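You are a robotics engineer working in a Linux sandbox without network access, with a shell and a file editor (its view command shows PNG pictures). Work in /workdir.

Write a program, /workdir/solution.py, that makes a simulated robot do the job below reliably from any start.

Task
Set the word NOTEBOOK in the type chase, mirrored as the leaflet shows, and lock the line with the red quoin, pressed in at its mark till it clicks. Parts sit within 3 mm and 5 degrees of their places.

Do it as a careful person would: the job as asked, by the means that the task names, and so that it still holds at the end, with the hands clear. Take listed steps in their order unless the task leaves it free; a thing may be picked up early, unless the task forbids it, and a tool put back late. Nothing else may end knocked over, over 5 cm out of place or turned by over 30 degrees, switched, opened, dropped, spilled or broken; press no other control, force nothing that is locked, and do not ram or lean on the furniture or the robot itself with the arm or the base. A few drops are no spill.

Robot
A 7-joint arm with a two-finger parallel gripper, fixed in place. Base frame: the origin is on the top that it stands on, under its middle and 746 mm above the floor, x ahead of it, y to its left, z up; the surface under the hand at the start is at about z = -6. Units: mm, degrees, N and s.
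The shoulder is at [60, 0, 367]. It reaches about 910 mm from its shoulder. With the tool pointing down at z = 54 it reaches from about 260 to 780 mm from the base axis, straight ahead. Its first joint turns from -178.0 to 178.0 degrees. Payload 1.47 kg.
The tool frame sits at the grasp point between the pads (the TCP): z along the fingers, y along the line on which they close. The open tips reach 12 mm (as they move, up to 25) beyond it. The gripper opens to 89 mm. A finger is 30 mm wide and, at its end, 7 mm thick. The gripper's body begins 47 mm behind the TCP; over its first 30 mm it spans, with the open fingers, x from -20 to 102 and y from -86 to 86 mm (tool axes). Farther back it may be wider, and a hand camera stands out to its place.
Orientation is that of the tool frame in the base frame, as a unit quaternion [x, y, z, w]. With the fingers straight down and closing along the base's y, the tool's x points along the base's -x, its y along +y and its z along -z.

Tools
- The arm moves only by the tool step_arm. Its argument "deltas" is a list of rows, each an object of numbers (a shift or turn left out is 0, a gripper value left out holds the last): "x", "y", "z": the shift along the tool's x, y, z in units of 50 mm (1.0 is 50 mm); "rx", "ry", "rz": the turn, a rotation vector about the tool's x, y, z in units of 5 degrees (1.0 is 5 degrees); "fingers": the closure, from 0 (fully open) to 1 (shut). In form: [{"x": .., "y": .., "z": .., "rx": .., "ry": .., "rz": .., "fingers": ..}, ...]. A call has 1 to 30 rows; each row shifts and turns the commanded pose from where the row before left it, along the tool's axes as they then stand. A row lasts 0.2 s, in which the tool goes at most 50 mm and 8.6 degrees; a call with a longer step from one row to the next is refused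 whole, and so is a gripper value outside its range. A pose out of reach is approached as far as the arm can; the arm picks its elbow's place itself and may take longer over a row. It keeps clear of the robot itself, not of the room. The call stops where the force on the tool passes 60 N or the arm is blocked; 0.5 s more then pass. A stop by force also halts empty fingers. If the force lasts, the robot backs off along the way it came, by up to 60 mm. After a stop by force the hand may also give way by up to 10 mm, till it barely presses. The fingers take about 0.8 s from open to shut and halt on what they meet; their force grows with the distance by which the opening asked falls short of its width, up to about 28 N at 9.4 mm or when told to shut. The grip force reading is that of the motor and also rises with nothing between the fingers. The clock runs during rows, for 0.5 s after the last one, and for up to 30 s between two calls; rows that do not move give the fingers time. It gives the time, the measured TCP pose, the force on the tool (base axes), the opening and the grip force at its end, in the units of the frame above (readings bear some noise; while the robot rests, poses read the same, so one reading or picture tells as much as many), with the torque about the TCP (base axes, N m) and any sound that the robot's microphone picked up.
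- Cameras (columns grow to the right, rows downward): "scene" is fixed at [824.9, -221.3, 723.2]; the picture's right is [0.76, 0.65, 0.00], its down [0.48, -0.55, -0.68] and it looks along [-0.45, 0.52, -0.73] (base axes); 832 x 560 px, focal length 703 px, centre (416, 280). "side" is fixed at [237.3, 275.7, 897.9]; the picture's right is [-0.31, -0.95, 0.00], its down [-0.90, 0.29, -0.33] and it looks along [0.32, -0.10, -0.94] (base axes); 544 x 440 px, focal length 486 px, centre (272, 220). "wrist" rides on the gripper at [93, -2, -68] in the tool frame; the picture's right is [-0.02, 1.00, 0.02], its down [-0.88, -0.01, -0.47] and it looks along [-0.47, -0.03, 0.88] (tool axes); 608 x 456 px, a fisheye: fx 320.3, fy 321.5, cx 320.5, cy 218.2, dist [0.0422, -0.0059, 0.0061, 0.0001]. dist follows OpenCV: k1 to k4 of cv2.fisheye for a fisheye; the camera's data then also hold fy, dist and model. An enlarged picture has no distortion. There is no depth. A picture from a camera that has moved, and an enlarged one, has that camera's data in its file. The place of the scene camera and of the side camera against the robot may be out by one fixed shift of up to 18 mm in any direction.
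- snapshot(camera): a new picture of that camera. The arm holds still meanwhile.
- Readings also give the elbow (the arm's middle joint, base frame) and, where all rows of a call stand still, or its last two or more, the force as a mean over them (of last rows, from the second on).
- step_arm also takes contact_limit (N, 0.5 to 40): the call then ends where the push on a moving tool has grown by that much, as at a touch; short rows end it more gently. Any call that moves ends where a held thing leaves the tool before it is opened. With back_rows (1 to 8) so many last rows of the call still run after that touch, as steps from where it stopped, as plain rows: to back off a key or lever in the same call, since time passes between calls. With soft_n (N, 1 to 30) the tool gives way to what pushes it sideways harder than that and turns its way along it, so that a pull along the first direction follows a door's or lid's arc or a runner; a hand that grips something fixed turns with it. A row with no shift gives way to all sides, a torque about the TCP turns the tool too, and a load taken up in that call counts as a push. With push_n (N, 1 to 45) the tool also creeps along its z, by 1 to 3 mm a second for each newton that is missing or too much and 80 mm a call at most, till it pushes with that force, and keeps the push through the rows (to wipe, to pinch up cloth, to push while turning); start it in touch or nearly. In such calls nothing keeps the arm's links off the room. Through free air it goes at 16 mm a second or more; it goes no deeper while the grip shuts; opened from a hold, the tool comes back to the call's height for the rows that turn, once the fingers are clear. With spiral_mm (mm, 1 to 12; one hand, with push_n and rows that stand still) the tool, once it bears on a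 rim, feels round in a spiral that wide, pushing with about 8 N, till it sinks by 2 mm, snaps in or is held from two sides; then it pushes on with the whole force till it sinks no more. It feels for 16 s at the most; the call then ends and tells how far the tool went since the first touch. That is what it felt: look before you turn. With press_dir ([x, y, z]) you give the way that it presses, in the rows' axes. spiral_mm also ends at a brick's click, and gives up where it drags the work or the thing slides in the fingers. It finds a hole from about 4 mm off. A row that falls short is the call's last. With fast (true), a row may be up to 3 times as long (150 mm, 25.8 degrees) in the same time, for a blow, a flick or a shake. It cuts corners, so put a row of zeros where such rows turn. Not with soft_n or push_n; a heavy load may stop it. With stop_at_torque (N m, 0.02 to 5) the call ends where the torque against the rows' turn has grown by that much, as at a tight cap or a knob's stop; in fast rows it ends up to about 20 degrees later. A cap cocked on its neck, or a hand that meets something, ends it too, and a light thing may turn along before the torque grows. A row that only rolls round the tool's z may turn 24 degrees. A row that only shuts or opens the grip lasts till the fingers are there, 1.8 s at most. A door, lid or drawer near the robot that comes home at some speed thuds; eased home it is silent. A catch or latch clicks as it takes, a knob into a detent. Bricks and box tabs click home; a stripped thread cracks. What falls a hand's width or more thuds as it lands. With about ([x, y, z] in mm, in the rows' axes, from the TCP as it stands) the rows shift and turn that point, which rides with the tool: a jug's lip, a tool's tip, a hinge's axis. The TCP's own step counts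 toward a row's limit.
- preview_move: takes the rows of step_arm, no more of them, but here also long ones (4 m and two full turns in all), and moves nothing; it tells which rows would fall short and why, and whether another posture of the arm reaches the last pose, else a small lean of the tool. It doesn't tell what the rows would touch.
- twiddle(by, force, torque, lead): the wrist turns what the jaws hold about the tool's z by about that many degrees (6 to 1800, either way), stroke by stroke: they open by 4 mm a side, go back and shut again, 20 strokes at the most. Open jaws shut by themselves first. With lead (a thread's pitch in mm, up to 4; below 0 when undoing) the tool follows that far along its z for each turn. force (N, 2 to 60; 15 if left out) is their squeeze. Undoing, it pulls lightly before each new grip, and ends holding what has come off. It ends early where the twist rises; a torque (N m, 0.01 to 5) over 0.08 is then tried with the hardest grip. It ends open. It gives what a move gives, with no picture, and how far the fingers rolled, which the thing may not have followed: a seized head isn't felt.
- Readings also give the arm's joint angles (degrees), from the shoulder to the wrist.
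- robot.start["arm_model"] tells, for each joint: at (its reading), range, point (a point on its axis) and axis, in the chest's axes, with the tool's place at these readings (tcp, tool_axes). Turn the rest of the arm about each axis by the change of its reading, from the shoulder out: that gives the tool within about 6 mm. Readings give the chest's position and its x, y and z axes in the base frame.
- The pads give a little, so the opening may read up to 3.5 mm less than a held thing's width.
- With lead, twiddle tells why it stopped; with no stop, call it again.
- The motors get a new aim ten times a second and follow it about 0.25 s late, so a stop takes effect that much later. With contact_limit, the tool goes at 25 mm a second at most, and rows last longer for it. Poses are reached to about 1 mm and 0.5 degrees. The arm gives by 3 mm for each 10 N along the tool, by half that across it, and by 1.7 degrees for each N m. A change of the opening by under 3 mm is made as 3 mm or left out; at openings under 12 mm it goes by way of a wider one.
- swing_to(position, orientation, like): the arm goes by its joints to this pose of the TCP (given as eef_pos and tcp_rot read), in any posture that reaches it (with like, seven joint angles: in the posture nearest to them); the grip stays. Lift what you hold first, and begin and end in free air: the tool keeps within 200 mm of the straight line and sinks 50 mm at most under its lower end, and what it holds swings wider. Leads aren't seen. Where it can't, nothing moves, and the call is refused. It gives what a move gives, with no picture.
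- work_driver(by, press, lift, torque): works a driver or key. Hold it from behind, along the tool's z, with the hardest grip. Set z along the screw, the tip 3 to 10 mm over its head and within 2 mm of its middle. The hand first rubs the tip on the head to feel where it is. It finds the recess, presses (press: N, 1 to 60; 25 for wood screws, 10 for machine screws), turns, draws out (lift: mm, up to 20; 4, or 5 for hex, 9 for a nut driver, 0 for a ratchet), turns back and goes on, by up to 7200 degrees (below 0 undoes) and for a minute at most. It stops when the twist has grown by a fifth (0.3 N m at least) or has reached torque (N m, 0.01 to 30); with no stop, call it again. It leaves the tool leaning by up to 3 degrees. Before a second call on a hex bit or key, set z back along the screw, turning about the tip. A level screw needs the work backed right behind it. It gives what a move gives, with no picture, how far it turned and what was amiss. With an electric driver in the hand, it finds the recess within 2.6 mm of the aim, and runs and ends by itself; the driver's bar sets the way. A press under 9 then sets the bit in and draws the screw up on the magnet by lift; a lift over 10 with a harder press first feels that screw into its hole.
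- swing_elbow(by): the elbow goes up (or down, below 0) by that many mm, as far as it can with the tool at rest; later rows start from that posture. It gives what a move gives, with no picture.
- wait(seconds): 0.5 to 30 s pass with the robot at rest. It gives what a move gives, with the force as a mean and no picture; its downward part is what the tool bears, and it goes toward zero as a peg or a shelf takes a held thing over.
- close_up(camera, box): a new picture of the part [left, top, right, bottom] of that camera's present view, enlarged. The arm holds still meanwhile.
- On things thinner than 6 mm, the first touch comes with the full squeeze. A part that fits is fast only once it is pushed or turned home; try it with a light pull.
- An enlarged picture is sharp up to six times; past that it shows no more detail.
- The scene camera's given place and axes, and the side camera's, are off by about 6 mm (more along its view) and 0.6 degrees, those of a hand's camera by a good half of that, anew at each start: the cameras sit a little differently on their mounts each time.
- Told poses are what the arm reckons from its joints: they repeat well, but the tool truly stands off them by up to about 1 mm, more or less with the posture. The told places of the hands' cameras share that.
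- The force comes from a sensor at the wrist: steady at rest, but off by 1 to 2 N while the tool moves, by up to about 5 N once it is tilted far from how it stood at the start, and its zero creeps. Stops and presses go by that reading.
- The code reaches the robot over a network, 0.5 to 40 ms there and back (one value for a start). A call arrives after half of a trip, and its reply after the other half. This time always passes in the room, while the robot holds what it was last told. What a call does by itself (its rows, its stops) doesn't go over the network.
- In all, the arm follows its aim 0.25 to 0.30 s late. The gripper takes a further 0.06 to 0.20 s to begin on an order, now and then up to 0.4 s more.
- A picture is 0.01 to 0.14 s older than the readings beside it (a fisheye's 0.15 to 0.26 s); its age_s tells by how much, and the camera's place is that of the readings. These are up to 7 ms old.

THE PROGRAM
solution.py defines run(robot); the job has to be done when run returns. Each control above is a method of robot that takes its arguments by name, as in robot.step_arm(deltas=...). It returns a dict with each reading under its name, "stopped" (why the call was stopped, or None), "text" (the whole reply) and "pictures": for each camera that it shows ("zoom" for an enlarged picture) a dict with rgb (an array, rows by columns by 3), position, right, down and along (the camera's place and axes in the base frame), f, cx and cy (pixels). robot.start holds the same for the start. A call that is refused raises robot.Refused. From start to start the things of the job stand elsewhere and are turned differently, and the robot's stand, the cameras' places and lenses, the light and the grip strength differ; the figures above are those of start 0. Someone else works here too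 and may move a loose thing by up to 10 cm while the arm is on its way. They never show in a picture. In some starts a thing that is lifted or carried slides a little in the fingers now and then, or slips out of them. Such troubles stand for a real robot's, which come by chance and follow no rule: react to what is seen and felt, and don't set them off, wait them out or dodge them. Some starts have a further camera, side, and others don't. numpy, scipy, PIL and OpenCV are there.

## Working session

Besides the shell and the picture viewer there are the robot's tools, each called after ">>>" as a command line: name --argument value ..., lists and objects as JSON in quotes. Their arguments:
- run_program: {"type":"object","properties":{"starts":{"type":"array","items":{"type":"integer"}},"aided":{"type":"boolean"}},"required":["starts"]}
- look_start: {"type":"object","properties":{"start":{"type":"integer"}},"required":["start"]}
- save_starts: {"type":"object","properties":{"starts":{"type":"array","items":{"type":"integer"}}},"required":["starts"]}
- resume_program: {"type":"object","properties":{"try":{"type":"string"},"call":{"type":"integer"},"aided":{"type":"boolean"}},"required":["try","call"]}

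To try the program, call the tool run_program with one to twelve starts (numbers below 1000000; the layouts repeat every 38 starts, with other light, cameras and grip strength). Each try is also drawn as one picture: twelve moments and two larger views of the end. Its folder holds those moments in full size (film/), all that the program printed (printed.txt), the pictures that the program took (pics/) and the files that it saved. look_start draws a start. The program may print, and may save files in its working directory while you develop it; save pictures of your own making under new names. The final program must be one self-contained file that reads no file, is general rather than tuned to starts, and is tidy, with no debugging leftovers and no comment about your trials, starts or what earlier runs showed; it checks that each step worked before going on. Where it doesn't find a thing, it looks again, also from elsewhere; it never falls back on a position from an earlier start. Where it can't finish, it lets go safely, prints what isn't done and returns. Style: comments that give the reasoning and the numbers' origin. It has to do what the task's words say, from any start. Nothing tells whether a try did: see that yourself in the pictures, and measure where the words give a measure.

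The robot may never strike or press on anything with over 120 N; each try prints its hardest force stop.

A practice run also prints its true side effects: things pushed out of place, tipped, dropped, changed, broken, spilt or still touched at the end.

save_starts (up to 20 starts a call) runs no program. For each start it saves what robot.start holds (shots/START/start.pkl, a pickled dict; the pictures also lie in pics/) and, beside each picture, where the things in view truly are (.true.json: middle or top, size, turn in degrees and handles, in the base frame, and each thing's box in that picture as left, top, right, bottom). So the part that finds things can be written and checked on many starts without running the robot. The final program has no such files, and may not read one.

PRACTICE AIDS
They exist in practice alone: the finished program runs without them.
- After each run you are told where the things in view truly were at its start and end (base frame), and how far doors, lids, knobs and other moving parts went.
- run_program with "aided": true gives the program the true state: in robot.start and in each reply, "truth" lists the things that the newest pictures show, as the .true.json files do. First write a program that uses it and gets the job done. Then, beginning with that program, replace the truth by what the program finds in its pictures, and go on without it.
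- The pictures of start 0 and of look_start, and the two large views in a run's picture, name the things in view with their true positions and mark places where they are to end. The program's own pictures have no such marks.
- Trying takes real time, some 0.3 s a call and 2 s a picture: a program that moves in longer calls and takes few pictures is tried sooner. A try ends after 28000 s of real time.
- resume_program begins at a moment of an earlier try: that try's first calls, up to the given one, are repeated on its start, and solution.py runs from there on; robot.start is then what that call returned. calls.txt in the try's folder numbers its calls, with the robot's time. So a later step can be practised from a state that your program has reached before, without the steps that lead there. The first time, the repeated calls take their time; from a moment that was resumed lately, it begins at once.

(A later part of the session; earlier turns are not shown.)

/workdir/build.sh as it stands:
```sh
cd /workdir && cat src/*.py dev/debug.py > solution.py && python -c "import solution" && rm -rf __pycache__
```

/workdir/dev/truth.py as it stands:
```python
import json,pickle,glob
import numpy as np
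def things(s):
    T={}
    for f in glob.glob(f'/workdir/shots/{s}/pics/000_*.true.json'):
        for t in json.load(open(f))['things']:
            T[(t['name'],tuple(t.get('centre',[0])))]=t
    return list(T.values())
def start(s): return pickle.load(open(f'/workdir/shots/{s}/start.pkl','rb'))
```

```bash
cd /workdir && cat src/60_bench.py
```

```text
# ------------------------------------------------------------------ the bench

class Bench:
    """What is known of the work place, and the looking that finds it out."""

    def __init__(self, arm):
        self.arm = arm
        self.chase, self.scale, self.foot = None, 1.0, None
        self.trays, self.pieces, self.strangers = [], [], []
        self.at_first = []      # the pieces as they were before any was handled

    @property
    def ground(self):
        """The chase's frame, lowered onto the table."""
        return self.chase.shifted(-self.scale * TABLE_DEPTH * UP)

    @property
    def rails(self):
        return Box.spanning(self.chase, self.scale * FRAME[0] * BOTH, self.scale * FRAME[1] * BOTH, (-40, 0))

    def layer(self, height):
        return Box.spanning(self.ground if self.chase else Pose(), 2000 * BOTH, 2000 * BOTH, (-100, height))

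    def leaflet(self, thickness):
        """The leaflet, up to 350 mm long, leans back by 36 degrees. Unseen, it counts as near and bench-wide."""
        edge, half = self.foot or (self.ground @ Pose([0, 120, 0]), 450)
        return Box.spanning(edge @ Pose(R=turn('x', -36)), (half + 6) * BOTH, (-8, thickness), (0, 350))

    def obstacles(self, but=None):
        s = self.scale
        plate = Box.spanning(self.chase, s * PLATE[0] * BOTH, s * PLATE[1] * BOTH, (-40, 1 - s * PLATE_DEPTH))
        wall = Box.spanning(self.ground, 2000 * BOTH, (370, 600), (0, 1500))
        # The pockets keep 12 mm from the edges of their tray.
        rims = [Box(tray.pose, tray.half + [-12, -12, RIM_HEIGHT]) for tray in self.trays]
        return [*STAND, self.layer(0), plate, self.rails, self.leaflet(200), wall, *self.trays, *rims,
                *self.strangers, *(piece.bulk for piece in self.pieces if piece is not but)]

    def airspace(self):
        """Obstacles for swings, which stay above any piece, wherever someone may have put it."""
        return self.obstacles() + [self.layer(35)] if self.chase else STAND + [self.layer(60)]

    def look(self, target, radius, eyes, heading=None):
        """A picture of the target from the first of the places eyes that is in reach and has it in sight."""
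        tall = STAND + [self.leaflet(200)] if self.foot else STAND
        eyes = [eye for eye in eyes if not any(box.hides(eye, target[None], 8)[0] for box in tall)]
        if self.arm.point_camera(target, eyes, self.airspace(), heading):
            return self.arm.close_up(target, radius)
        return None

    def screened(self, view, place):
        """The view, knowing what may hide a piece at that place."""
        view = copy.copy(view)
        neighbours = [piece for piece in self.pieces if 12 < norm(piece.pose.p - place) < 70]
        view.screens = [*view.screens, self.rails, *self.trays, *neighbours]
        return view

    # -------------------------------------------------------------- the chase

    def find_chase(self):
        pictures = self.arm.robot.start['pictures'].values()
        spots = sorted((spot_chase(View(picture), (330, 0), 520)[0] for picture in pictures), key=lambda spot: -spot[0])
        sweep = [turn('z', bearing) @ [450, 0, 0] for bearing in (0, 35, -35, -65)]
        for place in [pose.p for _, pose in spots] + sweep:
            # From 450 mm up the hand passes over everything on the bench.
            under = unit(place * [1, 1, 0]) * np.clip(norm(place[:2]), 380, 480)
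            view = self.look(under, 300, [under + 450 * UP])
            guesses = [pose.nudged([0, 0, 0, 0, 0, yaw])
                       for _, pose in (spot_chase(view, under, 160)[:3] if view else []) for yaw in (0, 180)]
            supports = [fit_chase([copy.copy(view)], guess)[3] for guess in guesses]
            if max(supports, default=0) > 0.7:      # taken end for end, the chase bears out about half
                self.chase = snap_chase(view, guesses[np.argmax(supports)])[0]
                if self.measure_chase([view]):
                    return
                self.chase = None
        raise Trouble('the chase was not found')

    def measure_chase(self, views):
        """Tells the camera's error from the chase's pose: by views at many wrist turns, the fingertips, a touch."""
        arm, rough = self.arm, self.chase
        outward = unit(rough.p * [1, 1, 0])
        arm.set_opening(20)         # at this opening a fingertip lands on each rail
        for place, heading in (((-110, 0, 200), 0), ((120, 0, 180), 0), ((0, -130, 170), -100), ((0, 30, 220), 80)):
            eyes = [rough(np.multiply(place, share) + rise * UP) for share, rise in ((1, 0), (1, 50), (0.5, 140))]
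            views.append(self.look(rough.p, 108, eyes, turn('z', heading) @ outward))
        views = [view for view in views if view]
        self.chase, self.scale, arm.mount, support = fit_chase(views, rough)
        if len(views) < 4 or support < 0.6:
            return False
        self.hover_upright(self.chase([0, -110, 70]))       # the bare table sets the dark fingers off
        fingers = (arm.close_up(arm.tool(15 * UP), 35), arm.tool, arm.opening)
        rails = self.hover_upright(self.chase((TIP + 40) * UP)).shifted(-40 * UP)
        early = arm.slide(rails.shifted(7 * UP), 5, contact_limit=6)
        touched = not early and arm.slide(rails.shifted(-8 * UP), 1, contact_limit=4)
        arm.settle()
        felt = self.chase.shifted((arm.tool.p - rails.p) * UP)
        arm.slide(rails.shifted(40 * UP))
        if touched:
            self.chase, self.scale, arm.mount, _ = fit_chase(views, felt, fingers)
        return bool(touched)

    def hover_upright(self, place):
        """Brings the TCP there, with the fingers down and closing across the chase."""
        R = self.chase.R @ turn('z', [0, 180]) @ turn('x', 180)
        for i in np.argsort(self.arm.postures(np.tile(place, (2, 1)), R, self.airspace())[1]):
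            if self.arm.travel(Pose(place, R[i]), self.airspace()):
                return Pose(place, R[i])
        raise Trouble('the hand cannot get over the chase')

    # -------------------------------------------------------------- the pieces

    def survey(self, attempt=0):
        """Looks over the bench and inspects whatever is new. Each attempt looks from other places."""
        ground, views = self.ground, []
        aside = turn('z', 110 * attempt) @ [min(45 * attempt, 110), 0, 0]
        for x, y in ((400, 220), (260, 70), (260, -110), (30, -110), (-190, -90), (-190, 110), (30, 90)):
            target = np.array([x, y, 10]) + aside
            eyes = [ground(target * share + height * UP) for share in (1, 0.75, 0.5, 0.2) for height in (400, 470)]
            if self.arm.point_camera(ground(target), eyes, self.airspace()):
                views.append(self.arm.close_up(ground(target), 300))
        # The stand's deck overhangs the table: what lies near it shows only from aside.
        for bearing in (-25, 35):
            target = turn('z', bearing) @ [210, 0, 0]
            views.append(self.look(target, 200, [target * reach + 330 * UP for reach in (1.8, 1.5)]))
        views = [view for view in views if view]
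        if not views:
            raise Trouble('the bench cannot be seen')
        if len(self.trays) < 2 or not self.foot:
            self.foot = find_leaflet(views, ground)
            self.trays = [tray for tray in find_trays(views, ground) if self.leaflet(200).distance(tray.pose.p) > 0]
        # An upright letter on wood is told by its brass sides, which show only from aslant.
        for tray in self.trays:
            views.append(self.look(tray.pose.p, 150, [ground([0, y, 320]) for y in (0, -80, 80)]))
        self.account_for([Clues(view, ground, self.trays, self.rails) for view in views if view])
        self.at_first = self.at_first or list(self.pieces)

    def account_for(self, clues):
        """Forgets the pieces that have gone, and inspects one patch after another till all are explained."""
        def explain(box, margin):
            for each in clues:
                each.explain(box, margin)

        self.pieces = [piece for piece in self.pieces       # those in the channel are checked by close-ups instead
                       if self.rails.distance(piece.pose.p) < 3 or max(each.area_of(piece) for each in clues) > 70]
        tall = [box for each in clues for box in each.bulky]
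        tall += [box for each in clues for box in each.cut_off if not any(other.any_in(box) for other in clues)]
        self.strangers = [box for box in tall if self.leaflet(200).distance(box.pose.p) > 0]
        for box in self.strangers:
            explain(box, 0)
        explain(Box.spanning(self.chase, *np.reshape(MARK[:4], (2, 2)) * self.scale, (0, 1)), 4)
        if self.foot:
            explain(self.leaflet(6), 0)
        for piece in self.pieces:
            explain(piece.bulk, 4)
        for _ in range(40):
            area, spot, red = max((each.strongest() for each in clues), key=lambda patch: patch[0])
            if area < LEAST_PATCH:
                break
            piece = self.inspect(spot, red) if norm(spot[:2]) < 950 else None       # the arm reaches no farther
            if piece:
                self.note(piece)
                explain(piece.bulk, 4)
                explain(Box(Pose(spot), [5, 5, 5]), 0)
            else:
                self.strangers.append(Box(Pose(spot), [16, 16, 13]))
                explain(self.strangers[-1], 0)
        self.strangers = [box for box in self.strangers if all(box.distance(p.pose.p) > 8 for p in self.pieces)]

    def note(self, piece):
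        """Enters a piece, instead of whatever was entered for its place."""
        self.pieces = [other for other in self.pieces if norm(other.pose.p - piece.pose.p) > 11] + [piece]
        for i, first in enumerate(self.at_first):
            if piece.kind != first.kind and piece.upright and norm(piece.pose.p - first.pose.p) < 3:
                self.at_first[i] = piece        # it had been misread

    def forget(self, piece):
        self.pieces = [other for other in self.pieces if other is not piece]

    def look_from(self, spot, bearing, slopes=(38, 25, 12)):
        eyes = [spot + turn('z', bearing + aside) @ turn('y', slope) @ UP * (250 - 1.2 * slope)
                for slope in slopes for aside in (0, 25, -25)]
        view = self.look(spot, 45, eyes)
        return [self.screened(view, spot)] if view else []

    def inspect(self, spot, red):
        """Looks at a spot from more and more sides, till the piece there is known; None if there is none."""
        views, block = [], None
        for bearing in (-70, 70, 180, 0, 120, -120):
            new = self.look_from(spot, bearing_of(spot) + bearing)
            views += new
            if not new or len(views) < 2:
                continue
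            if not red:
                guesses = standing_letters(views, spot, self.ground.p[2], self.scale)
                guesses = [guess for guess in guesses if self.rails.distance(guess.face.p) > 0]
                sure, piece = best_reading(guesses, views, self.scale)
                if sure > (SURE if len(views) > 2 else PLAIN) and norm(piece.pose.p - spot) < 21:
                    return self.settled(piece, views)
            block = find_cuboid(views, spot, self.scale, red)
            if block and red:
                sure, piece = best_fit(quoin_ends(block, self.scale), views)
                if sure > SURE:
                    return self.settled(piece, views)
            elif block and len(views) > 2:
                return self.read(block, views)
            if len(views) > 3:
                break
        return self.read(block, views) if block and not red else None

    def read(self, block, views):
        """Seeks the glyph on a block's sides. Unread, it is taken to be on the side that could not be seen."""
        def shown(side):
            return max(map(side.facing, views))

        sides = sorted(block_sides(block, self.scale), key=lambda side: -side.pose.R[2, 2])
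        unseen = sides[:3]
        while True:
            sure, piece = best_reading(block_letters(block, views, self.scale), views, self.scale)
            unseen = [side for side in unseen if shown(side) < 0.6]
            # Seen only at a grazing angle, a B can pass for an E.
            if not unseen or sure > SURE and shown(piece) > 0.6:
                break
            side = max(unseen, key=lambda side: side.pose.R[:, 2] @ piece.pose.R[:, 2]) if sure > SURE else unseen[0]
            unseen.remove(side)
            views = views + self.look_from(block.pose.p, bearing_of(side.pose.R[:, 2]), (48, 38, 30))
        if sure > SURE:
            return self.settled(piece, views)
        sure, piece = best_fit([next((side for side in sides if shown(side) < 0.45), sides[3])], views)
        return self.settled(piece, views) if sure > LIKELY else None

    @staticmethod
    def settled(piece, views):
        """A piece that nearly rests on a face does so exactly."""
        if piece.pose.angle_to(piece.levelled().pose) > 4:
            return piece
        return fit_piece(piece.levelled(), views, spread=(3, 3, 3, 0.01, 0.01, 8))[0]

    def find_near(self, piece):
        """Inspects the place of a piece afresh, and gives what is there."""
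        self.forget(piece)
        seen = self.inspect(piece.pose.p, piece.kind == QUOIN)
        if seen is None:
            raise Trouble(f'{piece.name} is not where it should be')
        self.note(seen)
        return seen

    def recheck(self, piece, view):
        """Measures a known piece anew; if it is not there, or was misread, forgets it and gives None."""
        view = self.screened(view, piece.pose.p)
        sure, seen = find_again(piece, view)
        self.forget(piece)
        if sure < (SURE if piece.kind else LIKELY):
            return None
        if sure < PLAIN and seen.kind in WIDTH and seen.upright:
            if best_reading([seen], [view], self.scale, spread=RESTING)[1].kind != seen.kind:
                return None
        self.note(seen)
        return seen
```

```bash
cd /workdir && cat src/80_job.py
```

```text
# ------------------------------------------------------------------ the job

PARTS = [*WORD, QUOIN]      # in the leaflet's order: from the far end of the chase toward the red mark


def sits(piece, place):
    """Within the 3 mm and 5 degrees allowed, less the error of measuring; the quoin may stand proud till pressed."""
    slack = [2.5, 2, 9 if piece.kind == QUOIN else 2]
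    return (abs(place.local(piece.pose.p)) < slack).all() and place.angle_to(piece.pose) < 4.5


def span(load):
    """The width of a piece, given in the tool's frame, between the pads."""
    return 2 * abs(load.pose.R[1]) @ load.bulk.half


class Compositor:
    """Sets one part after another, and looks again whenever a step has not worked out."""

    def __init__(self, robot):
        self.arm = Arm(robot)
        self.bench = Bench(self.arm)
        self.locked = False

    # -------------------------------------------------------------- the line

    def places(self, index):
        """The poses in which that part is rightly set."""
        if PARTS[index] == QUOIN:
            x, height = -sum(map(WIDTH.get, WORD)) / 2, QUOIN_SIZE[2]       # the middle of the gap that is left
        else:
            x, height = CHANNEL[0] - sum(map(WIDTH.get, WORD[:index])) - WIDTH[WORD[index]] / 2, BODY
        place = self.bench.chase @ Pose(self.bench.scale * np.array([x, 0, height / 2 - CHANNEL_DEPTH]))
        return [place @ Pose(R=turn('z', yaw)) for yaw in ((0, 180) if PARTS[index] in SYMMETRIC else (0,))]

    def line(self):
        """The pieces that are set, up to the first that is not."""
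        line = []
        for index, kind in enumerate(PARTS):
            line += [piece for piece in self.bench.pieces
                     if piece.kind == kind and any(sits(piece, place) for place in self.places(index))][:1]
            if len(line) == index:
                break
        return line

    def proofread(self):
        """Measures the whole line anew from above."""
        bench = self.bench
        if self.line():
            view = bench.look(bench.chase.p, 95, [bench.chase([x, y, 215]) for x in (0, -50, 50) for y in (-50, -100)])
            if view is None:
                raise Trouble('the line cannot be seen')
            for piece in self.line():
                if bench.recheck(piece, view) is None:
                    bench.find_near(piece)

    def upset_spares(self):
        """Spare letters, as they stood at first, that have been knocked from there, as by a piece that fell."""
        def still_there(first):
            return any(piece.kind == first.kind and norm(piece.pose.p - first.pose.p) < 40
                       and piece.pose.angle_to(first.pose) < 25 for piece in self.bench.pieces)

        spares = [piece for piece in self.bench.at_first if piece.kind in SPARES and piece.upright]
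        return [spare for spare in spares if not still_there(spare)]

    def check_spares(self):
        bench = self.bench
        for piece in [piece for piece in bench.pieces if piece.kind in SPARES]:
            for view in bench.look_from(piece.pose.p, bearing_of(piece.pose.p), (25, 12, 38)):
                if bench.recheck(piece, view) is None:
                    bench.find_near(piece)

    # -------------------------------------------------------------- picking and placing

    def approach(self, piece, goals):
        """Brings the hand over the piece for the best grasp that can be carried out; gives it and the way up."""
        arm, bench = self.arm, self.bench
        for skew in skews(piece):
            for grasp in plan_grasps(bench, piece, [] if skew.any() else goals, skew)[:24]:
                tool = grasp.square @ grasp.hold
                along_pads = unit(UP - tool.R[:, 1] * tool.R[2, 1])
                way = arm.way_up(tool, along_pads, HOVER, bench.obstacles(but=piece), grasp.opening)
                if way is not None and arm.travel(tool.shifted(way), bench.airspace()) and arm.can_follow([tool]):
                    return grasp, way
        raise OutOfReach(f'no way to grip {piece.name}')

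    def pick(self, piece, goals):
        """Takes the piece up; gives that one of the goals which this hold can reach, or None."""
        arm, bench = self.arm, self.bench
        grasp, way = self.approach(piece, goals)
        arm.set_opening(grasp.opening)
        seen = bench.recheck(piece, arm.close_up(piece.pose.p, 38))
        if seen is None:
            raise Trouble(f'{piece.name} is not where it was')
        if norm(seen.pose.p - piece.pose.p) > 2 or seen.pose.angle_to(piece.pose) > 4:
            raise Moved()
        tool = seen.pose @ piece.pose.inverse() @ grasp.square @ grasp.hold
        bench.forget(seen)
        arm.slide(tool.shifted(0.75 * way))
        if arm.slide(tool, 5, contact_limit=6) and norm(arm.tool.p - tool.p) > 1.5:
            raise Trouble('the fingers met something on their way down')
        square = grasp.hold.inverse()
        arm.set_opening(span(piece.at(square)) - SQUEEZE)
        # Fingers that came askew may have turned it more or less square. The pads give by up to 3.5 mm.
        skew = spin_of(grasp.hold.R @ tool.R.T @ seen.pose.R)
        load = min((piece.at(square @ Pose(R=spin(share * skew))) for share in np.linspace(0, 1, 7)),
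                   key=lambda load: abs(span(load) - 1 - arm.opening))
        if not (arm.gripping and -4 < arm.opening - span(load) < 2):
            arm.set_opening(grasp.opening)
            raise Trouble(f'the fingers did not shut squarely on {piece.name}')
        arm.load = load
        self.lift()
        return grasp.goal

    def lift(self):
        """Raises hand and load till they are clear above the set type."""
        arm, bench = self.arm, self.bench
        rise = 22 - arm.hand_gap(arm.aim.p[None], arm.aim.R[None], [bench.layer(40)], load=arm.load)[0]
        if rise > 7:
            free = arm.aim.shifted(6 * UP)      # out of a tray's pocket
            way = arm.way_up(free, UP, rise - 6, STAND, arm.opening, arm.load)
            if way is None or way[:2].any():
                arm.slide(free, 3)
            if way is not None and arm.slide(free.shifted(way), 12):
                raise Trouble('the hand did not get clear')

    def measure_load(self):
        """Looks at how the piece sits between the pads; True if it has slid or turned there."""
        arm, before = self.arm, self.arm.load.pose
        view = arm.close_up(arm.tool(before.p), 36)
        if not arm.gripping:
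            raise Trouble(f'{arm.load.name} slipped out of the fingers')
        sure, seen = find_again(arm.load.at(arm.tool @ before), view, arm.tool)
        if sure < LIKELY:
            raise Trouble(f'{arm.load.name} cannot be made out in the fingers')
        pose = arm.tool.inverse() @ seen.pose
        # The flat pads allow only a slide along them and a turn about their normal.
        slide, swivel = (pose.p - before.p) * [1, 0, 1], spin_of(pose.R @ before.R.T)[1]
        arm.load = arm.load.at(Pose(before.p + slide, turn('y', swivel) @ before.R))
        return abs(swivel) > 4 or norm(slide) > 1.5

    def release(self, piece, spare):
        """Lets go of the load, which should then rest as piece does; gives it as it is seen."""
        arm, bench = self.arm, self.bench
        arm.set_opening(span(arm.load) + spare)
        arm.load = None
        bench.note(piece)
        arm.slide(arm.aim.shifted(HOVER * UP), 12)
        seen = bench.recheck(piece, arm.close_up(piece.pose.p, 38))
        return seen if seen and seen.kind else bench.find_near(seen or piece)

    def put_down(self, look=True):
        """Rests the load on free table, as nearly upright as this hold allows."""
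        arm, bench = self.arm, self.bench
        for _ in range(4):
            for tool in plan_rests(bench, arm.load)[:60:3]:
                if arm.travel(tool.shifted((HOVER + 10) * UP), bench.airspace()) and arm.can_follow([tool]):
                    break
            else:
                raise Trouble(f'no place to put {arm.load.name} down')
            if not (look and self.measure_load()):
                break
        piece = arm.load.at(tool @ arm.load.pose).levelled()
        piece.pose.p[2] = bench.ground.p[2] + abs(piece.pose.R[2]) @ piece.half
        arm.slide(tool.shifted(40 * UP))
        arm.slide(tool.shifted(3 * UP), 5, contact_limit=6)
        arm.slide(tool.shifted(-4 * UP), 1, contact_limit=3)
        self.release(piece, ROOMY)

    def insert(self, place):
        """Lowers the load into its place and pushes a letter up to the line; False if the hold won't do."""
        arm, bench, kind = self.arm, self.bench, self.arm.load.kind
        along, across, _ = bench.chase.R.T
        if not arm.travel((place @ arm.load.pose.inverse()).shifted(42 * UP), bench.airspace()):
            return False
        self.measure_load()
        tool = place @ arm.load.pose.inverse()
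        # If the fingers meet the rails up to 3 mm early, it sinks the rest of the way by itself.
        openings = (arm.opening, arm.opening + RELEASE)
        gap = arm.hand_gap(tool.p[None] + 3 * UP, tool.R[None], bench.obstacles(), openings)[0]
        if gap < -0.3 or not arm.can_follow([tool.shifted(28 * UP), tool]):
            return False
        lead = 3 if kind in WORD else 0         # a letter goes down clear of its neighbour
        arm.slide(tool.shifted(28 * UP - lead * along))
        for aside in (0, 1, -1):
            entry = tool.shifted(aside * across - lead * along)
            if not arm.slide(entry.shifted((CHANNEL_DEPTH + 4) * UP), 4, contact_limit=8):
                arm.slide(entry.shifted(-2 * UP), 1.3, contact_limit=6)
            arm.settle()
            proud = arm.tool.p[2] - tool.p[2]
            # Stopped this far under the rails' top, it is inside; it may have slid in the fingers on the way.
            if proud < CHANNEL_DEPTH - 4:
                break
            arm.slide(arm.aim.shifted(5 * UP))
        else:
            raise Trouble(f'{kind} does not go down into its place')
        for rise, limit in ((0.3, 4), (1.0, 8)):        # rubbing on the floor may end the first push early
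            if lead and (tool.p - arm.tool.p) @ along > 1.2:
                arm.slide(tool.shifted(1.5 * along + aside * across + (proud + rise) * UP), 0.8, contact_limit=limit)
        seen = self.release(arm.load.at(place.shifted(proud * UP) if kind == QUOIN else place), RELEASE)
        if not sits(seen, place):
            raise Trouble(f'{kind} does not sit in its place')
        return True

    def press_quoin(self, quoin):
        """Presses on the quoin's head with the shut fingertips, harder and harder, till it clicks."""
        arm, bench, home = self.arm, self.bench, self.places(len(WORD))[0]
        tool = bench.hover_upright(quoin.pose(quoin.half * UP) + (TIP + 25) * UP).shifted(-25 * UP)
        arm.set_opening(0)
        arm.slide(tool.shifted(5 * UP), 5, contact_limit=6)
        arm.slide(tool.shifted(-10 * UP), 1, contact_limit=4)
        for force in (10, 20, 30, 38, 45, 45):      # push fits take up to 42 N
            arm.call('step_arm', deltas=[{}] * 6, push_n=force)
            if arm.clicked:
                break
        arm.aim = arm.tool
        proud = arm.tool.p[2] - TIP - quoin.half[2] - home.p[2]
        arm.slide(tool.shifted(30 * UP))
        bench.note(quoin.at(Pose([*quoin.pose.p[:2], home.p[2] + max(proud, 0)], quoin.pose.R)))
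        self.locked = arm.clicked and proud < 2
        if not self.locked:
            raise Trouble('the quoin did not click home')

    # -------------------------------------------------------------- the sequence

    def advance(self, kind, goals):
        """Makes one move toward bringing a piece of that kind to one of the goals."""
        bench, line = self.bench, self.line()
        loose = sorted((piece for piece in bench.pieces if piece not in line),
                       key=lambda piece: norm(piece.pose.p - bench.chase.p))
        on_chase = [piece for piece in loose if bench.rails.distance(piece.pose.p - 20 * UP) < 3]
        if self.locked:         # nothing is pulled out of a locked line
            loose, on_chase = [piece for piece in loose if piece not in on_chase], []
        wanted = [piece for piece in loose if piece.kind == kind]
        choice = on_chase or wanted + [piece for piece in loose if piece.kind is None]
        if not choice:
            bench.pieces = line         # it may have been misread, so all the loose ones are to be read afresh
            raise Trouble(f'{kind} was not found')
        # Failing those, another part of the job may be in the hand's way.
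        beside = [piece for piece in loose if piece.kind in PARTS and 0 < norm(piece.pose.p - choice[0].pose.p) < 60]
        for piece in choice + beside:
            try:
                place = self.pick(piece, goals if piece in wanted else [])
            except OutOfReach:
                continue
            except Moved:
                return
            self.arm.clicked = False
            if place is None or not self.insert(place):
                self.put_down()
            elif len(self.line()) == len(WORD):
                self.proofread()        # once the quoin is in, no letter can be mended
            return
        bench.forget(choice[0])
        raise Trouble(f'no way to grip {choice[0].name}')

    def let_go(self):
        """Frees the hand after a trouble: what it still holds goes down on the table."""
        arm = self.arm
        arm.settle()
        if not arm.gripping:
            arm.load = None
        self.lift()
        if arm.load:
            try:
                self.measure_load()
            except Trouble:
                self.put_down(look=False)
            else:
                self.put_down()

    def retire(self):
        """Leaves the hand empty and clear of the work."""
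        arm = self.arm
        with contextlib.suppress(Trouble):
            self.let_go()
        if arm.load:        # with no better place for it, it goes straight down till it touches
            with contextlib.suppress(Trouble):
                arm.slide(arm.aim.shifted((self.bench.ground.p - arm.aim.p) * UP), 3, contact_limit=3)
                arm.set_opening(arm.opening + RELEASE)
                arm.load = None
                self.lift()

    def step(self):
        """Does the next thing that is needed; True once all is done and checked."""
        line, upset = self.line(), self.upset_spares()
        if not self.locked and len(line) < len(PARTS):
            self.advance(PARTS[len(line)], self.places(len(line)))
        elif not self.locked:
            self.press_quoin(line[-1])
        elif upset:
            self.advance(upset[0].kind, [upset[0].pose])
        else:
            self.check_spares()
            self.proofread()
            if len(self.line()) < len(PARTS):
                raise Trouble('the locked line does not look right')
            return not self.upset_spares()
        return False

    def work(self):
        troubles, unsure = [], True     # for each trouble, how long the line then was
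        self.arm.unwind()
        self.bench.find_chase()
        for _ in range(80):     # nine parts of up to three moves each, and twice as many for mishaps
            try:
                if unsure:
                    self.let_go()
                    self.proofread()
                    self.bench.survey(len(troubles))
                    unsure = False
                if self.step():
                    return
            except Trouble as trouble:
                troubles, unsure = troubles + [len(self.line())], True
                if troubles.count(troubles[-1]) > 9:        # it is getting nowhere
                    raise
                print(f'Looking again: {trouble}.')
        raise Trouble('too many moves')


def run(robot):
    compositor = Compositor(robot)
    try:
        compositor.work()
        print('NOTEBOOK is set and the quoin has clicked home.')
    except Trouble as trouble:
        left = PARTS[len(compositor.line()):] + ['pressing the quoin home'] * (not compositor.locked)
        print(f'Gave up: {trouble}. Not done: {", ".join(left) or "putting a spare letter back"}.')
        compositor.retire()
```

```bash
cd /workdir && cat src/40_pieces.py
```

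```text
# ------------------------------------------------------------------ type and quoin

# A piece's frame: origin in the middle of its body, axes as the chase's once it is set.
# Sizes and glyph shapes are measured in calibrated close-ups, at the chase's nominal scale.
WORD, QUOIN = 'NOTEBOOK', 'quoin'
WIDTH = {'N': 17.0, 'O': 18.5, 'T': 15.4, 'E': 13.7, 'B': 16.1, 'K': 17.7, 'A': 19.3, 'D': 20.0, 'L': 12.8, 'P': 14.2}
DEPTH, BODY, RELIEF = 21.1, 21.5, 1.9
QUOIN_SIZE, TAPER = (16.0, 20.7, 36.0), (3.0, 7.0)
SPARES = [letter for letter in WIDTH if letter not in WORD]
SYMMETRIC = ('N', 'O', QUOIN)           # these look and fit the same after half a turn
GLYPH_STEP = 0.1
# Levels of a fit's certainty. The right letter mostly reaches 0.9, a similar one 0.8, a chance pattern 0.65.
PLAIN, SURE = 0.86, 0.68
LIKELY = 0.58                           # enough for a piece that is half hidden, or whose exact size isn't known
RESTING = (3, 3, 0.2, 0.3, 0.3, 8)      # the freedom (mm, degrees) of a piece that stays on its face


@functools.cache
def glyph(letter):
    """The mirrored glyph as a mask over +-16 mm, columns along x and rows along y."""
    x, y = np.meshgrid(ticks(16, GLYPH_STEP), ticks(16, GLYPH_STEP))
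    w, h, t = WIDTH[letter] / 2 - 1.4, 8.25, 2.6

    def bar(low, left=-w):
        return (y > low) & (y < low + t) & (x > left)

    def slant(x0, y0, x1, y1, across):
        return (abs(x - x0 - (y - y0) * (x1 - x0) / (y1 - y0)) < across / 2) & ((y - y0) * (y - y1) <= 0)

    def bowl(low, high, left, run, right=99):
        dx, dy, b = np.maximum(np.maximum(left + run - x, x - right + run), 0), y - (low + high) / 2, (high - low) / 2
        return (np.hypot(dx / run, dy / b) < 1) & (np.hypot(dx / (run - t), dy / (b - t)) > 1)

    stem = x > w - t
    shape = {'N': lambda: stem | (x < t - w) | slant(-5.8, -h, 5.8, h, 3.4),
             'O': lambda: bowl(-h, h, -w, w, w),
             'T': lambda: bar(h - t) | (abs(x) < t / 2),
             'E': lambda: stem | bar(-h) | bar(-1.0, -3.7) | bar(h - t),
             'B': lambda: stem | bowl(-0.85, h, -5.4, 4.55) | bowl(-h, 1.75, -w, 5.0),
             'K': lambda: stem | slant(-6.2, h, 5.2, -1.4, 4.3) | slant(-6.4, -h, 0.4, 0.4, 3.4),
             'A': lambda: slant(-6.8, -h, 0, h, 2.9) | slant(6.8, -h, 0, h, 2.9) | bar(-4.5, -4.5) & (x < 4.5),
             'D': lambda: stem | bowl(-h, h, -w, h),
             'L': lambda: stem | bar(-h),
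             'P': lambda: stem | bowl(-2.3, h, -w, 5.3)}[letter]()
    return (shape & (abs(x) < w) & (abs(y) < h)).astype(np.float32)


@functools.cache
def glyph_outline(letter):
    """Points along the glyph's outline, about a millimetre apart, and the outline's direction."""
    points, along = [], []
    for contour in cv2.findContours(glyph(letter).astype(np.uint8), cv2.RETR_LIST, cv2.CHAIN_APPROX_NONE)[0]:
        line = np.pad(contour[::-1, 0] * GLYPH_STEP - 16, ((0, 0), (0, 1)))
        ahead, behind = unit(np.roll(line, -5, 0) - line), unit(line - np.roll(line, 5, 0))
        keep = np.flatnonzero((ahead * behind).sum(1) > 0.9)[::10]
        along.append(unit(ahead + behind)[keep])
        points.append(line[keep] + np.cross(along[-1], UP) * GLYPH_STEP / 2)
    return np.vstack(points), np.vstack(along)


@functools.cache
def glyph_pattern(letter, yaw, step):
    """The turned glyph and its face, for correlating with a flat picture of that step."""
    x, y = np.meshgrid(ticks(13, step), ticks(13, step))
    local = (np.dstack([x, y, 0 * x]) @ turn('z', yaw))[..., :2]
    pattern = sample(cv2.GaussianBlur(glyph(letter), (0, 0), 0.6 * step / GLYPH_STEP), (local + 16) / GLYPH_STEP)
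    return pattern, (abs(local) < [WIDTH[letter] / 2 - 0.3, DEPTH / 2 - 0.6]).all(-1)


def glyph_cue(rgb):
    """The glyph is brighter than its face, above all in red and green."""
    return np.log(rgb[..., :2].mean(-1) + 15)


def prism_edges(profile, half_depth, count):
    """Points on the edges of an anticlockwise (x, z) profile drawn out along y.

    With each point come the edge's direction and the normals of the two faces that meet there.
    """
    corners = np.insert(np.array(profile, float), 1, 0, axis=1)
    following, y = np.roll(corners, -1, 0), np.array([0.0, 1.0, 0.0])
    normals = unit(np.cross(y, following - corners))
    edges = [(a - half_depth * y, a + half_depth * y, m, n)
             for a, m, n in zip(corners, np.roll(normals, 1, 0), normals)]
    edges += [(a + side * half_depth * y, b + side * half_depth * y, n, side * y)
              for a, b, n in zip(corners, following, normals) for side in BOTH]
    a, b, m, n = np.repeat(np.array(edges), count, 0).transpose(1, 0, 2)
    share = np.tile((np.arange(count) + 1) / (count + 1), len(edges))[:, None]
    return a + share * (b - a), unit(b - a), np.stack([m, n], 1)


class Piece(Box):
    """A letter, the quoin, or (kind None) a block whose face has not been read."""

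    def __init__(self, kind, pose, scale, half=None):
        if half is None:
            half = scale * np.array(QUOIN_SIZE if kind == QUOIN else (WIDTH[kind], DEPTH, BODY)) / 2
        super().__init__(pose, half)
        self.kind, self.scale = kind, scale

    def at(self, pose):
        return Piece(self.kind, pose, self.scale, self.half)

    @property
    def name(self):
        return self.kind or 'a block'

    @property
    def face(self):
        """The plane of the glyph's top."""
        return self.pose @ Pose([0, 0, self.half[2] + RELIEF * self.scale])

    @property
    def bulk(self):
        """The room it takes, with the glyph's relief."""
        extra = UP * (0 if self.kind == QUOIN else RELIEF * self.scale / 2)
        return Box(self.pose @ Pose(extra), self.half + extra)

    @property
    def upright(self):
        return self.pose.R[2, 2] > np.cos(np.radians(8))

    @property
    def footing(self):
        """Half sizes for judging which way it tips: the quoin's foot is tapered."""
        return self.half - [TAPER[0] * (self.kind == QUOIN), 0, 0]

    def levelled(self):
        """Turned about its middle so that the face on which it would come to rest is level."""
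        axis = (abs(self.pose.R[2]) / self.footing).argmax()
        top = self.pose.R[:, axis] * np.sign(self.pose.R[2, axis])
        return self.at(Pose(self.pose.p, Rotation.align_vectors([UP], [top])[0].as_matrix() @ self.pose.R))

    def edges(self):
        x, y, z = self.half - [0.09, 0.09, 0]       # bevelled edges show that much inside the true size
        dx, dz = np.multiply(TAPER, self.scale)
        foot = [(-x, dz - z), (dx - x, -z), (x - dx, -z), (x, dz - z)] if self.kind == QUOIN else [(-x, -z), (x, -z)]
        return prism_edges([*foot, (x, z), (-x, z)], y, 10)

    def facing(self, view):
        return unit(view.pose.p - self.face.p) @ self.pose.R[:, 2]

    def likeness(self, view):
        """How well the picture shows this glyph at this very place, from -1 to 1."""
        step = 0.5
        rgb, _ = view.flat(self.face, 13 * self.scale, 13 * self.scale, step * self.scale)
        pattern, face = glyph_pattern(self.kind, 0, step)
        # Seen aslant, the relief's flanks show, and so does whatever lies beyond the face: both are left out.
        sight, grid = self.face.local(view.pose.p), np.indices(face.shape).T
        deeper = [grid - share * RELIEF / step * sight[:2] / sight[2] for share in (0.25, 0.5, 0.75, 1)]
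        bare = (np.max([sample(pattern, at) for at in deeper], 0) < 0.3) & (sample(np.float32(face), deeper[-1]) > 0.5)
        return float(correlate(glyph_cue(rgb), pattern, bare | (pattern > 0.5), floor=0.05)[0, 0])


def match_glyphs(view, plane, half, yaws=range(0, 360, 10), step=0.7):
    """The best place of each letter's glyph on a plane within +-half: (score, letter, pose), best first."""
    found = {}
    for size in (0.89, 0.96, 1.03, 1.1):        # letters differ by some percent, and the plane's height is a guess
        image = glyph_cue(view.flat(plane, (half + 13) * size, (half + 13) * size, step * size)[0])
        for letter, yaw in itertools.product(WIDTH, yaws):
            score = correlate(image, *glyph_pattern(letter, yaw, step), floor=0.08)
            _, top, _, place = cv2.minMaxLoc(score)
            if top > found.get(letter, (-2,))[0]:
                shift = (np.array(place) - len(score) // 2) * step * size
                found[letter] = (top, letter, plane @ Pose([*shift, 0], turn('z', yaw)))
    return sorted(found.values(), key=lambda match: -match[0])


def fit_piece(piece, views, frame=np.eye(3), spread=(3, 3, 3, 8, 8, 8)):
    """Fits the piece's edges to the pictures; gives it and the share of its edges borne out.

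    spread tells how freely it may shift along and turn about the axes of frame.
    """
    points, along, normals = piece.edges()
    spread = np.array(spread, float)

    def placed(x):
        return Pose(piece.pose.p + frame @ x[:3], spin(frame @ x[3:]) @ piece.pose.R)

    def seek(view, pose, reach):
        sight = unit(pose.local(view.pose.p) - points)
        shown = (normals @ sight[..., None]).max((1, 2)) > 0.12
        parts = [(points[shown], along[shown], None, max(3 * view.grain, 0.025))]
        if piece.kind in WIDTH and piece.at(pose).facing(view) > 0.3:
            line, way = glyph_outline(piece.kind)
            line = line * piece.scale + UP * (piece.half[2] + RELIEF * piece.scale)
            # Where the relief's flank shows, it is unclear which of its two edges is found.
            clean = np.cross(way, UP) @ unit(pose.local(view.pose.p)) < 0.12
            parts.append((line[clean], way[clean], glyph_cue, 0.1))
        for model, way, cue, least in parts:
            free = ~view.hidden(pose(model))
            if free.any():
                yield view, model[free], (*find_edges(view, pose(model[free]), way[free] @ pose.R.T, reach, cue), least)

    def residuals(x):
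        pose = placed(x)
        return np.concatenate([[], *(misfit(view, pose(model), *edges) for view, model, edges in found)])

    x = np.zeros(6)
    for reach in (2.2, 1.2, 0.7, 0.5):
        found = [part for view in views for part in seek(view, placed(x), reach)]
        for _ in range(2):
            x = robust_step(residuals, x, 0 * x, spread, 0.35 * reach)
    return piece.at(placed(x)), (abs(residuals(x)) < 0.35).sum() / max(sum(len(model) for _, model, _ in found), 15)


class EdgeMap:
    """For twelve directions, each pixel's distance (mm) from the nearest edge that runs that way."""

    def __init__(self, view, around):
        self.view = view
        self.shrink = min(1.0, 3.5 / view.px_per_mm(around))
        rgb = cv2.resize(view.rgb, None, fx=self.shrink, fy=self.shrink, interpolation=cv2.INTER_AREA)
        self.rgb = cv2.GaussianBlur(rgb, (0, 0), 0.9)
        dx, dy = (cv2.Sobel(evened(self.rgb), cv2.CV_32F, *order) for order in ((1, 0), (0, 1)))
        size = np.sqrt((dx ** 2 + dy ** 2).sum(-1))
        angle = 0.5 * np.arctan2(2 * (dx * dy).sum(-1), (dx ** 2 - dy ** 2).sum(-1))
        # The thresholds lie some three and five times over the grain of a plain surface.
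        edges = cv2.Canny(*(np.int16(500 * size * f(angle)) for f in (np.cos, np.sin)), 90, 170, L2gradient=True) > 0
        by_direction = [edges & (np.cos(2 * (angle - k * np.pi / 12)) > 0.87) for k in range(12)]
        pixels = np.array([cv2.distanceTransform(np.uint8(~these), cv2.DIST_L2, 3) for these in by_direction])
        self.distance = pixels.clip(0, 1000) / (self.shrink * view.px_per_mm(around))

    def index(self, points):
        pixels = (self.view.project(points) + 0.5) * self.shrink
        column, row = np.moveaxis(np.clip(pixels, 0, np.array(self.rgb.shape[1::-1]) - 1).astype(int), -1, 0)
        return row, column

    def score(self, p, R, half, soft, colour):
        """For a stack of cuboids: how near their visible edges are to the picture's, plus their faces' colour."""
        points, along, normals = prism_edges([(-1, -1), (1, -1), (1, 1), (-1, 1)], 1, 3)
        to_world = half[:, :, None] * R.transpose(0, 2, 1)
        sight = unit(((self.view.pose.p - p)[:, None] @ R)[:, 0])
        shown = np.clip(8 * (normals @ sight.T).max(1).T, 0, 1)
        way = self.view.project(p[:, None] + R.transpose(0, 2, 1)) - self.view.project(p)[:, None]
        direction = np.round(np.arctan2(way[..., 0], -way[..., 1]) * 12 / np.pi).astype(int) % 12
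        direction = direction[:, abs(along).argmax(1)]
        near = 1 / (1 + (self.distance[(direction, *self.index(p[:, None] + points @ to_world))] / soft) ** 2)
        inside = colour(self.rgb[self.index(p[:, None] + 0.7 * points[1::3] @ to_world)])
        return (near * shown).sum(1) / shown.sum(1) + 0.3 * inside.mean(1)


def brassy(rgb):
    return np.clip(warmth(rgb) / 0.5, 0, 1)


def reddish(rgb):
    return np.clip(redness(rgb) / 0.3, 0, 1)


def search_cuboid(views, around, sizes, colour, level):
    """The cuboid near around that best explains the pictures, by an annealed random search.

    sizes are the least and greatest half sizes; with level, it rests on one of its faces.
    """
    maps, rng, n = [EdgeMap(view, around) for view in views], np.random.default_rng(0), 12000
    p, half = around + rng.normal(size=(n, 3)) * [6, 6, 4], rng.uniform(*sizes, size=(n, 3))
    R = turn('z', rng.uniform(0, 180, n)) @ np.array([np.eye(3), turn('x', 90), turn('y', 90)])[rng.integers(3, size=n)]
    if not level:
        R = Rotation.random(n, random_state=0).as_matrix()
    for soft, kept in zip(np.geomspace(2.5, 0.4, 14), np.geomspace(400, 8, 14).astype(int)):
        score = np.mean([edges.score(p, R, half, soft, colour) for edges in maps], 0)
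        # Each brood sends on only its best, so that rival solutions stay alive for a while.
        best = np.arange(0, len(p), 12) + score.reshape(-1, 12).argmax(1)
        best = np.repeat(best[np.argsort(-score[best])[:kept]], 12)
        p, R, half, top = p[best], R[best], half[best], score[best[0]]
        noise = rng.normal(size=(3, len(p), 3)) * 0.5 * soft * (np.arange(len(p)) % 12 > 0)[:, None]
        p, half = p + noise[0], np.clip(half + noise[1] / 2, *sizes)
        R = spin(5 * noise[2] * (UP if level else 1)) @ R
    return Box(Pose(p[0], R[0]), half[0]), top


def certainty(piece, support, views):
    """Up to 1: how well edges and glyph bear a fitted piece out."""
    views = [view for view in views if piece.kind in WIDTH and piece.facing(view) > 0.35]
    if not views:
        return support
    weights = [piece.facing(view) - 0.3 for view in views]
    return (support + np.average([piece.likeness(view) for view in views], weights=weights)) / 2


def best_fit(guesses, views, **options):
    """Fits each guess; gives the certainty of the best and that piece."""
    fits = [fit_piece(guess, views, **options) for guess in guesses]
    return max([(certainty(*fit, views), fit[0]) for fit in fits], key=lambda fit: fit[0], default=(0.0, None))


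def letters_under(face, letter, scale):
    """Letters that the word doesn't need have sizes of their own."""
    return [Piece(letter, face @ Pose([0, 0, -size * (BODY / 2 + RELIEF)]), size)
            for size in ([scale] if letter in WORD else [0.94, 0.98, 1.02, 1.06])]


def best_reading(guesses, views, scale, **options):
    """As best_fit, but a middling fit has to beat all other letters: a D is much like an O, an L is part of an E."""
    sure, piece = best_fit(guesses, views, **options)
    if LIKELY < sure < PLAIN:
        rivals = match_glyphs(max(views, key=piece.facing), piece.face, 7)[:5]
        guesses = [piece] + [guess for _, letter, face in rivals for guess in letters_under(face, letter, scale)]
        return best_fit(guesses, views, **options)
    return sure, piece


def standing_letters(views, spot, table, scale):
    """Guesses for an upright letter near the spot: read in the steepest view, its height from the others."""
    steepest = max(views, key=lambda view: unit(view.pose.p - spot)[2])
    guesses = []
    for score, letter, face in match_glyphs(steepest, Pose(spot + 11 * UP), 17)[:4]:
        if score > 0.6:
            sight = steepest.pose.p - face.p
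            # It may stand on anything from the table to the rails.
            heights = table + scale * (BODY + RELIEF) + np.arange(-3, 36, 1.0)
            faces = [face.shifted(sight * (z - face.p[2]) / sight[2]) for z in heights]
            face = max(faces, key=lambda face: sum(map(letters_under(face, letter, scale)[-1].likeness, views)))
            guesses += letters_under(face, letter, scale)
    return guesses


def block_sides(block, scale):
    """The four ways in which a cuboid with its width along x can be a letter."""
    return [Piece(None, block.pose @ Pose(R=turn('x', roll)), scale, block.half) for roll in range(0, 360, 90)]


def block_letters(block, views, scale):
    """Guesses for the letter on whichever side of the cuboid shows a glyph."""
    guesses = []
    for side in block_sides(block, scale):
        view = max(views, key=side.facing)
        if side.facing(view) > 0.4:
            for score, letter, face in match_glyphs(view, side.face, 3, (0, 180), step=0.5)[:3]:
                if score > 0.5:
                    guesses += letters_under(Pose(side.face.p, face.R), letter, scale)
    return guesses


def find_cuboid(views, spot, scale, red):
    """The best cuboid of the quoin's or a letter's size near the spot, or None. Real ones score about 1."""
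    sizes = [QUOIN_SIZE] * 2 if red else [(width, DEPTH, DEPTH) for width in (12.5, 20.5)]
    block, score = max((search_cuboid(views, spot, scale * np.array(sizes) / 2, reddish if red else brassy, level)
                        for level in (True, False)), key=lambda found: found[1])
    return block if score > 0.72 else None


def find_again(piece, view, tool=None):
    """The piece's certainty and pose, after it may have slid and turned: where it rests, or in that tool's fingers."""
    if tool:        # one picture hardly tells its distance, but a held piece slides mostly toward the tips
        frame, spread, reach = tool.R @ turn('x', 90), (0.17, 3, 1, 0.3, 0.3, 3), (3, 12, 36)
    else:
        frame, spread, reach = np.eye(3), RESTING, (8, 8, 21)
    found = best_fit([piece], [view], frame=frame, spread=spread)
    if found[0] > 0.78:
        return found
    x, y, angle = (grid.ravel() for grid in np.meshgrid(*map(ticks, reach, (1, 1, 3))))
    p, R = piece.pose.p + np.column_stack([x, y, 0 * x]) @ frame.T, spin(np.outer(angle, frame[:, 2])) @ piece.pose.R
    colour = reddish if piece.kind == QUOIN else brassy
    score = EdgeMap(view, piece.pose.p).score(p, R, np.tile(piece.half, (len(p), 1)), 0.8, colour)
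    fits = [found]
    for _ in range(8):
        i = (score - abs(angle) / 500).argmax()
        fits.append(best_fit([piece.at(Pose(p[i], R[i]))], [view], frame=frame, spread=spread))
        score[(norm(p - p[i]) < 3) & (abs(angle - angle[i]) < 10)] = 0
    # In one picture a cuboid turned toward the eye can look much like one turned away: a large turn needs better proof.
    return max(fits, key=lambda fit: fit[0] - piece.pose.angle_to(fit[1].pose) / 150)


def quoin_ends(block, scale):
    return [Piece(QUOIN, block.pose @ Pose(R=turn('x', roll)), scale) for roll in (0, 180)]
```

```bash
cd /workdir && cat dev/lib.py; sh build.sh; ls runs | tail -3
```

```text
import glob,pickle,json,sys,os,time
for _f in sorted(glob.glob('/workdir/src/*.py')): exec(compile(open(_f).read(),_f,'exec'))
np.set_printoptions(precision=2,suppress=True,linewidth=170)
from truth import things,start
def bgr(a,g=1): return np.ascontiguousarray(np.clip(255*(np.maximum(a,0)/255)**g,0,255).astype(np.uint8)[:,:,::-1])
def mont(ims,cols,out='/workdir/dev/a.jpg',size=None):
    ims=[cv2.resize(i,size,interpolation=cv2.INTER_AREA) if size else i for i in ims]
    while len(ims)%cols: ims.append(ims[0]*0)
    cv2.imwrite(out,np.vstack([np.hstack(ims[i:i+cols]) for i in range(0,len(ims),cols)]),[1,88])
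def txt(im,s,y=12,c=(0,0,255),sc=0.45): cv2.putText(im,str(s),(2,y),0,sc,c,1,cv2.LINE_AA); return im
def data(s):
    D=pickle.load(open(sorted(glob.glob(f'/workdir/runs/0[01][09]_start{s}/data.pkl'))[-1],'rb')); D['ch']=Pose(*D['chase']); return D
SS=[1,2,3,4,6,13,14,20,26,28,32,33]
def draw(v,pc,size=180,rad=28,c=None,col=(0,0,255)):
    c=pc.pose.p if c is None else c
    r=rad*v.px_per_mm(c); k=size/(2*r); o=v.project(c)-r
    im=cv2.warpAffine(cv2.GaussianBlur(bgr(v.rgb),(0,0),max(0.3,0.4/k)),np.array([[k,0,-o[0]*k],[0,k,-o[1]*k]]),(size,size))
    if pc is not None:
        if not isinstance(pc,Piece): pc=Piece(None,pc.pose,1,pc.half)
        P,A,N=pc.edges(); sh=(N@unit(pc.pose.local(v.pose.p))).max(1)>0; P=pc.pose(P[sh])
        if pc.kind in WIDTH and pc.facing(v)>0: P=np.vstack([P,pc.face(glyph_outline(pc.kind)[0]*pc.scale)])
        for x in (v.project(P)-o)*k:
            x=np.round(x).astype(int)
            if 0<=x.min() and x.max()<size: im[x[1],x[0]]=col
    return im
def pviews(D,i): return [View(p,D['mount']) for t,p in D['views'] if isinstance(t,int) and t==i]
def sub(f,a,b,n=1):
    f=glob.glob(f'/workdir/src/{f}*')[0]; s=open(f).read(); assert a in s,(f,a); open(f,'w').write(s.replace(a,b,n))
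class Fake:
    class Refused(Exception): pass
    def __init__(s,st): s.start=st
def truth_piece(t,sc):
    k=QUOIN if 'quoin' in t['name'] else t['name'][7].upper()
    return k,t
def rund(tag): return sorted(glob.glob(f'/workdir/runs/*{tag}'))[-1]
def load(tag):
    D=pickle.load(open(rund(tag)+'/data.pkl','rb')); D['ch']=Pose(*D['chase']); return D
def pic(D,n): return View(dict(D['pics'][n],rgb=cv2.imdecode(D['pics'][n]['rgb'],1)),D['mount'])
def unpk(p): return p and Piece(p[0],Pose(p[1],p[2]),p[3],p[4])
def evview(D,e):
    v=pic(D,e[0]); v.screens=[Box(Pose(a,b),c) for a,b,c in e[7]]; return v
032_start5011
032_start5012
032_start5013
```

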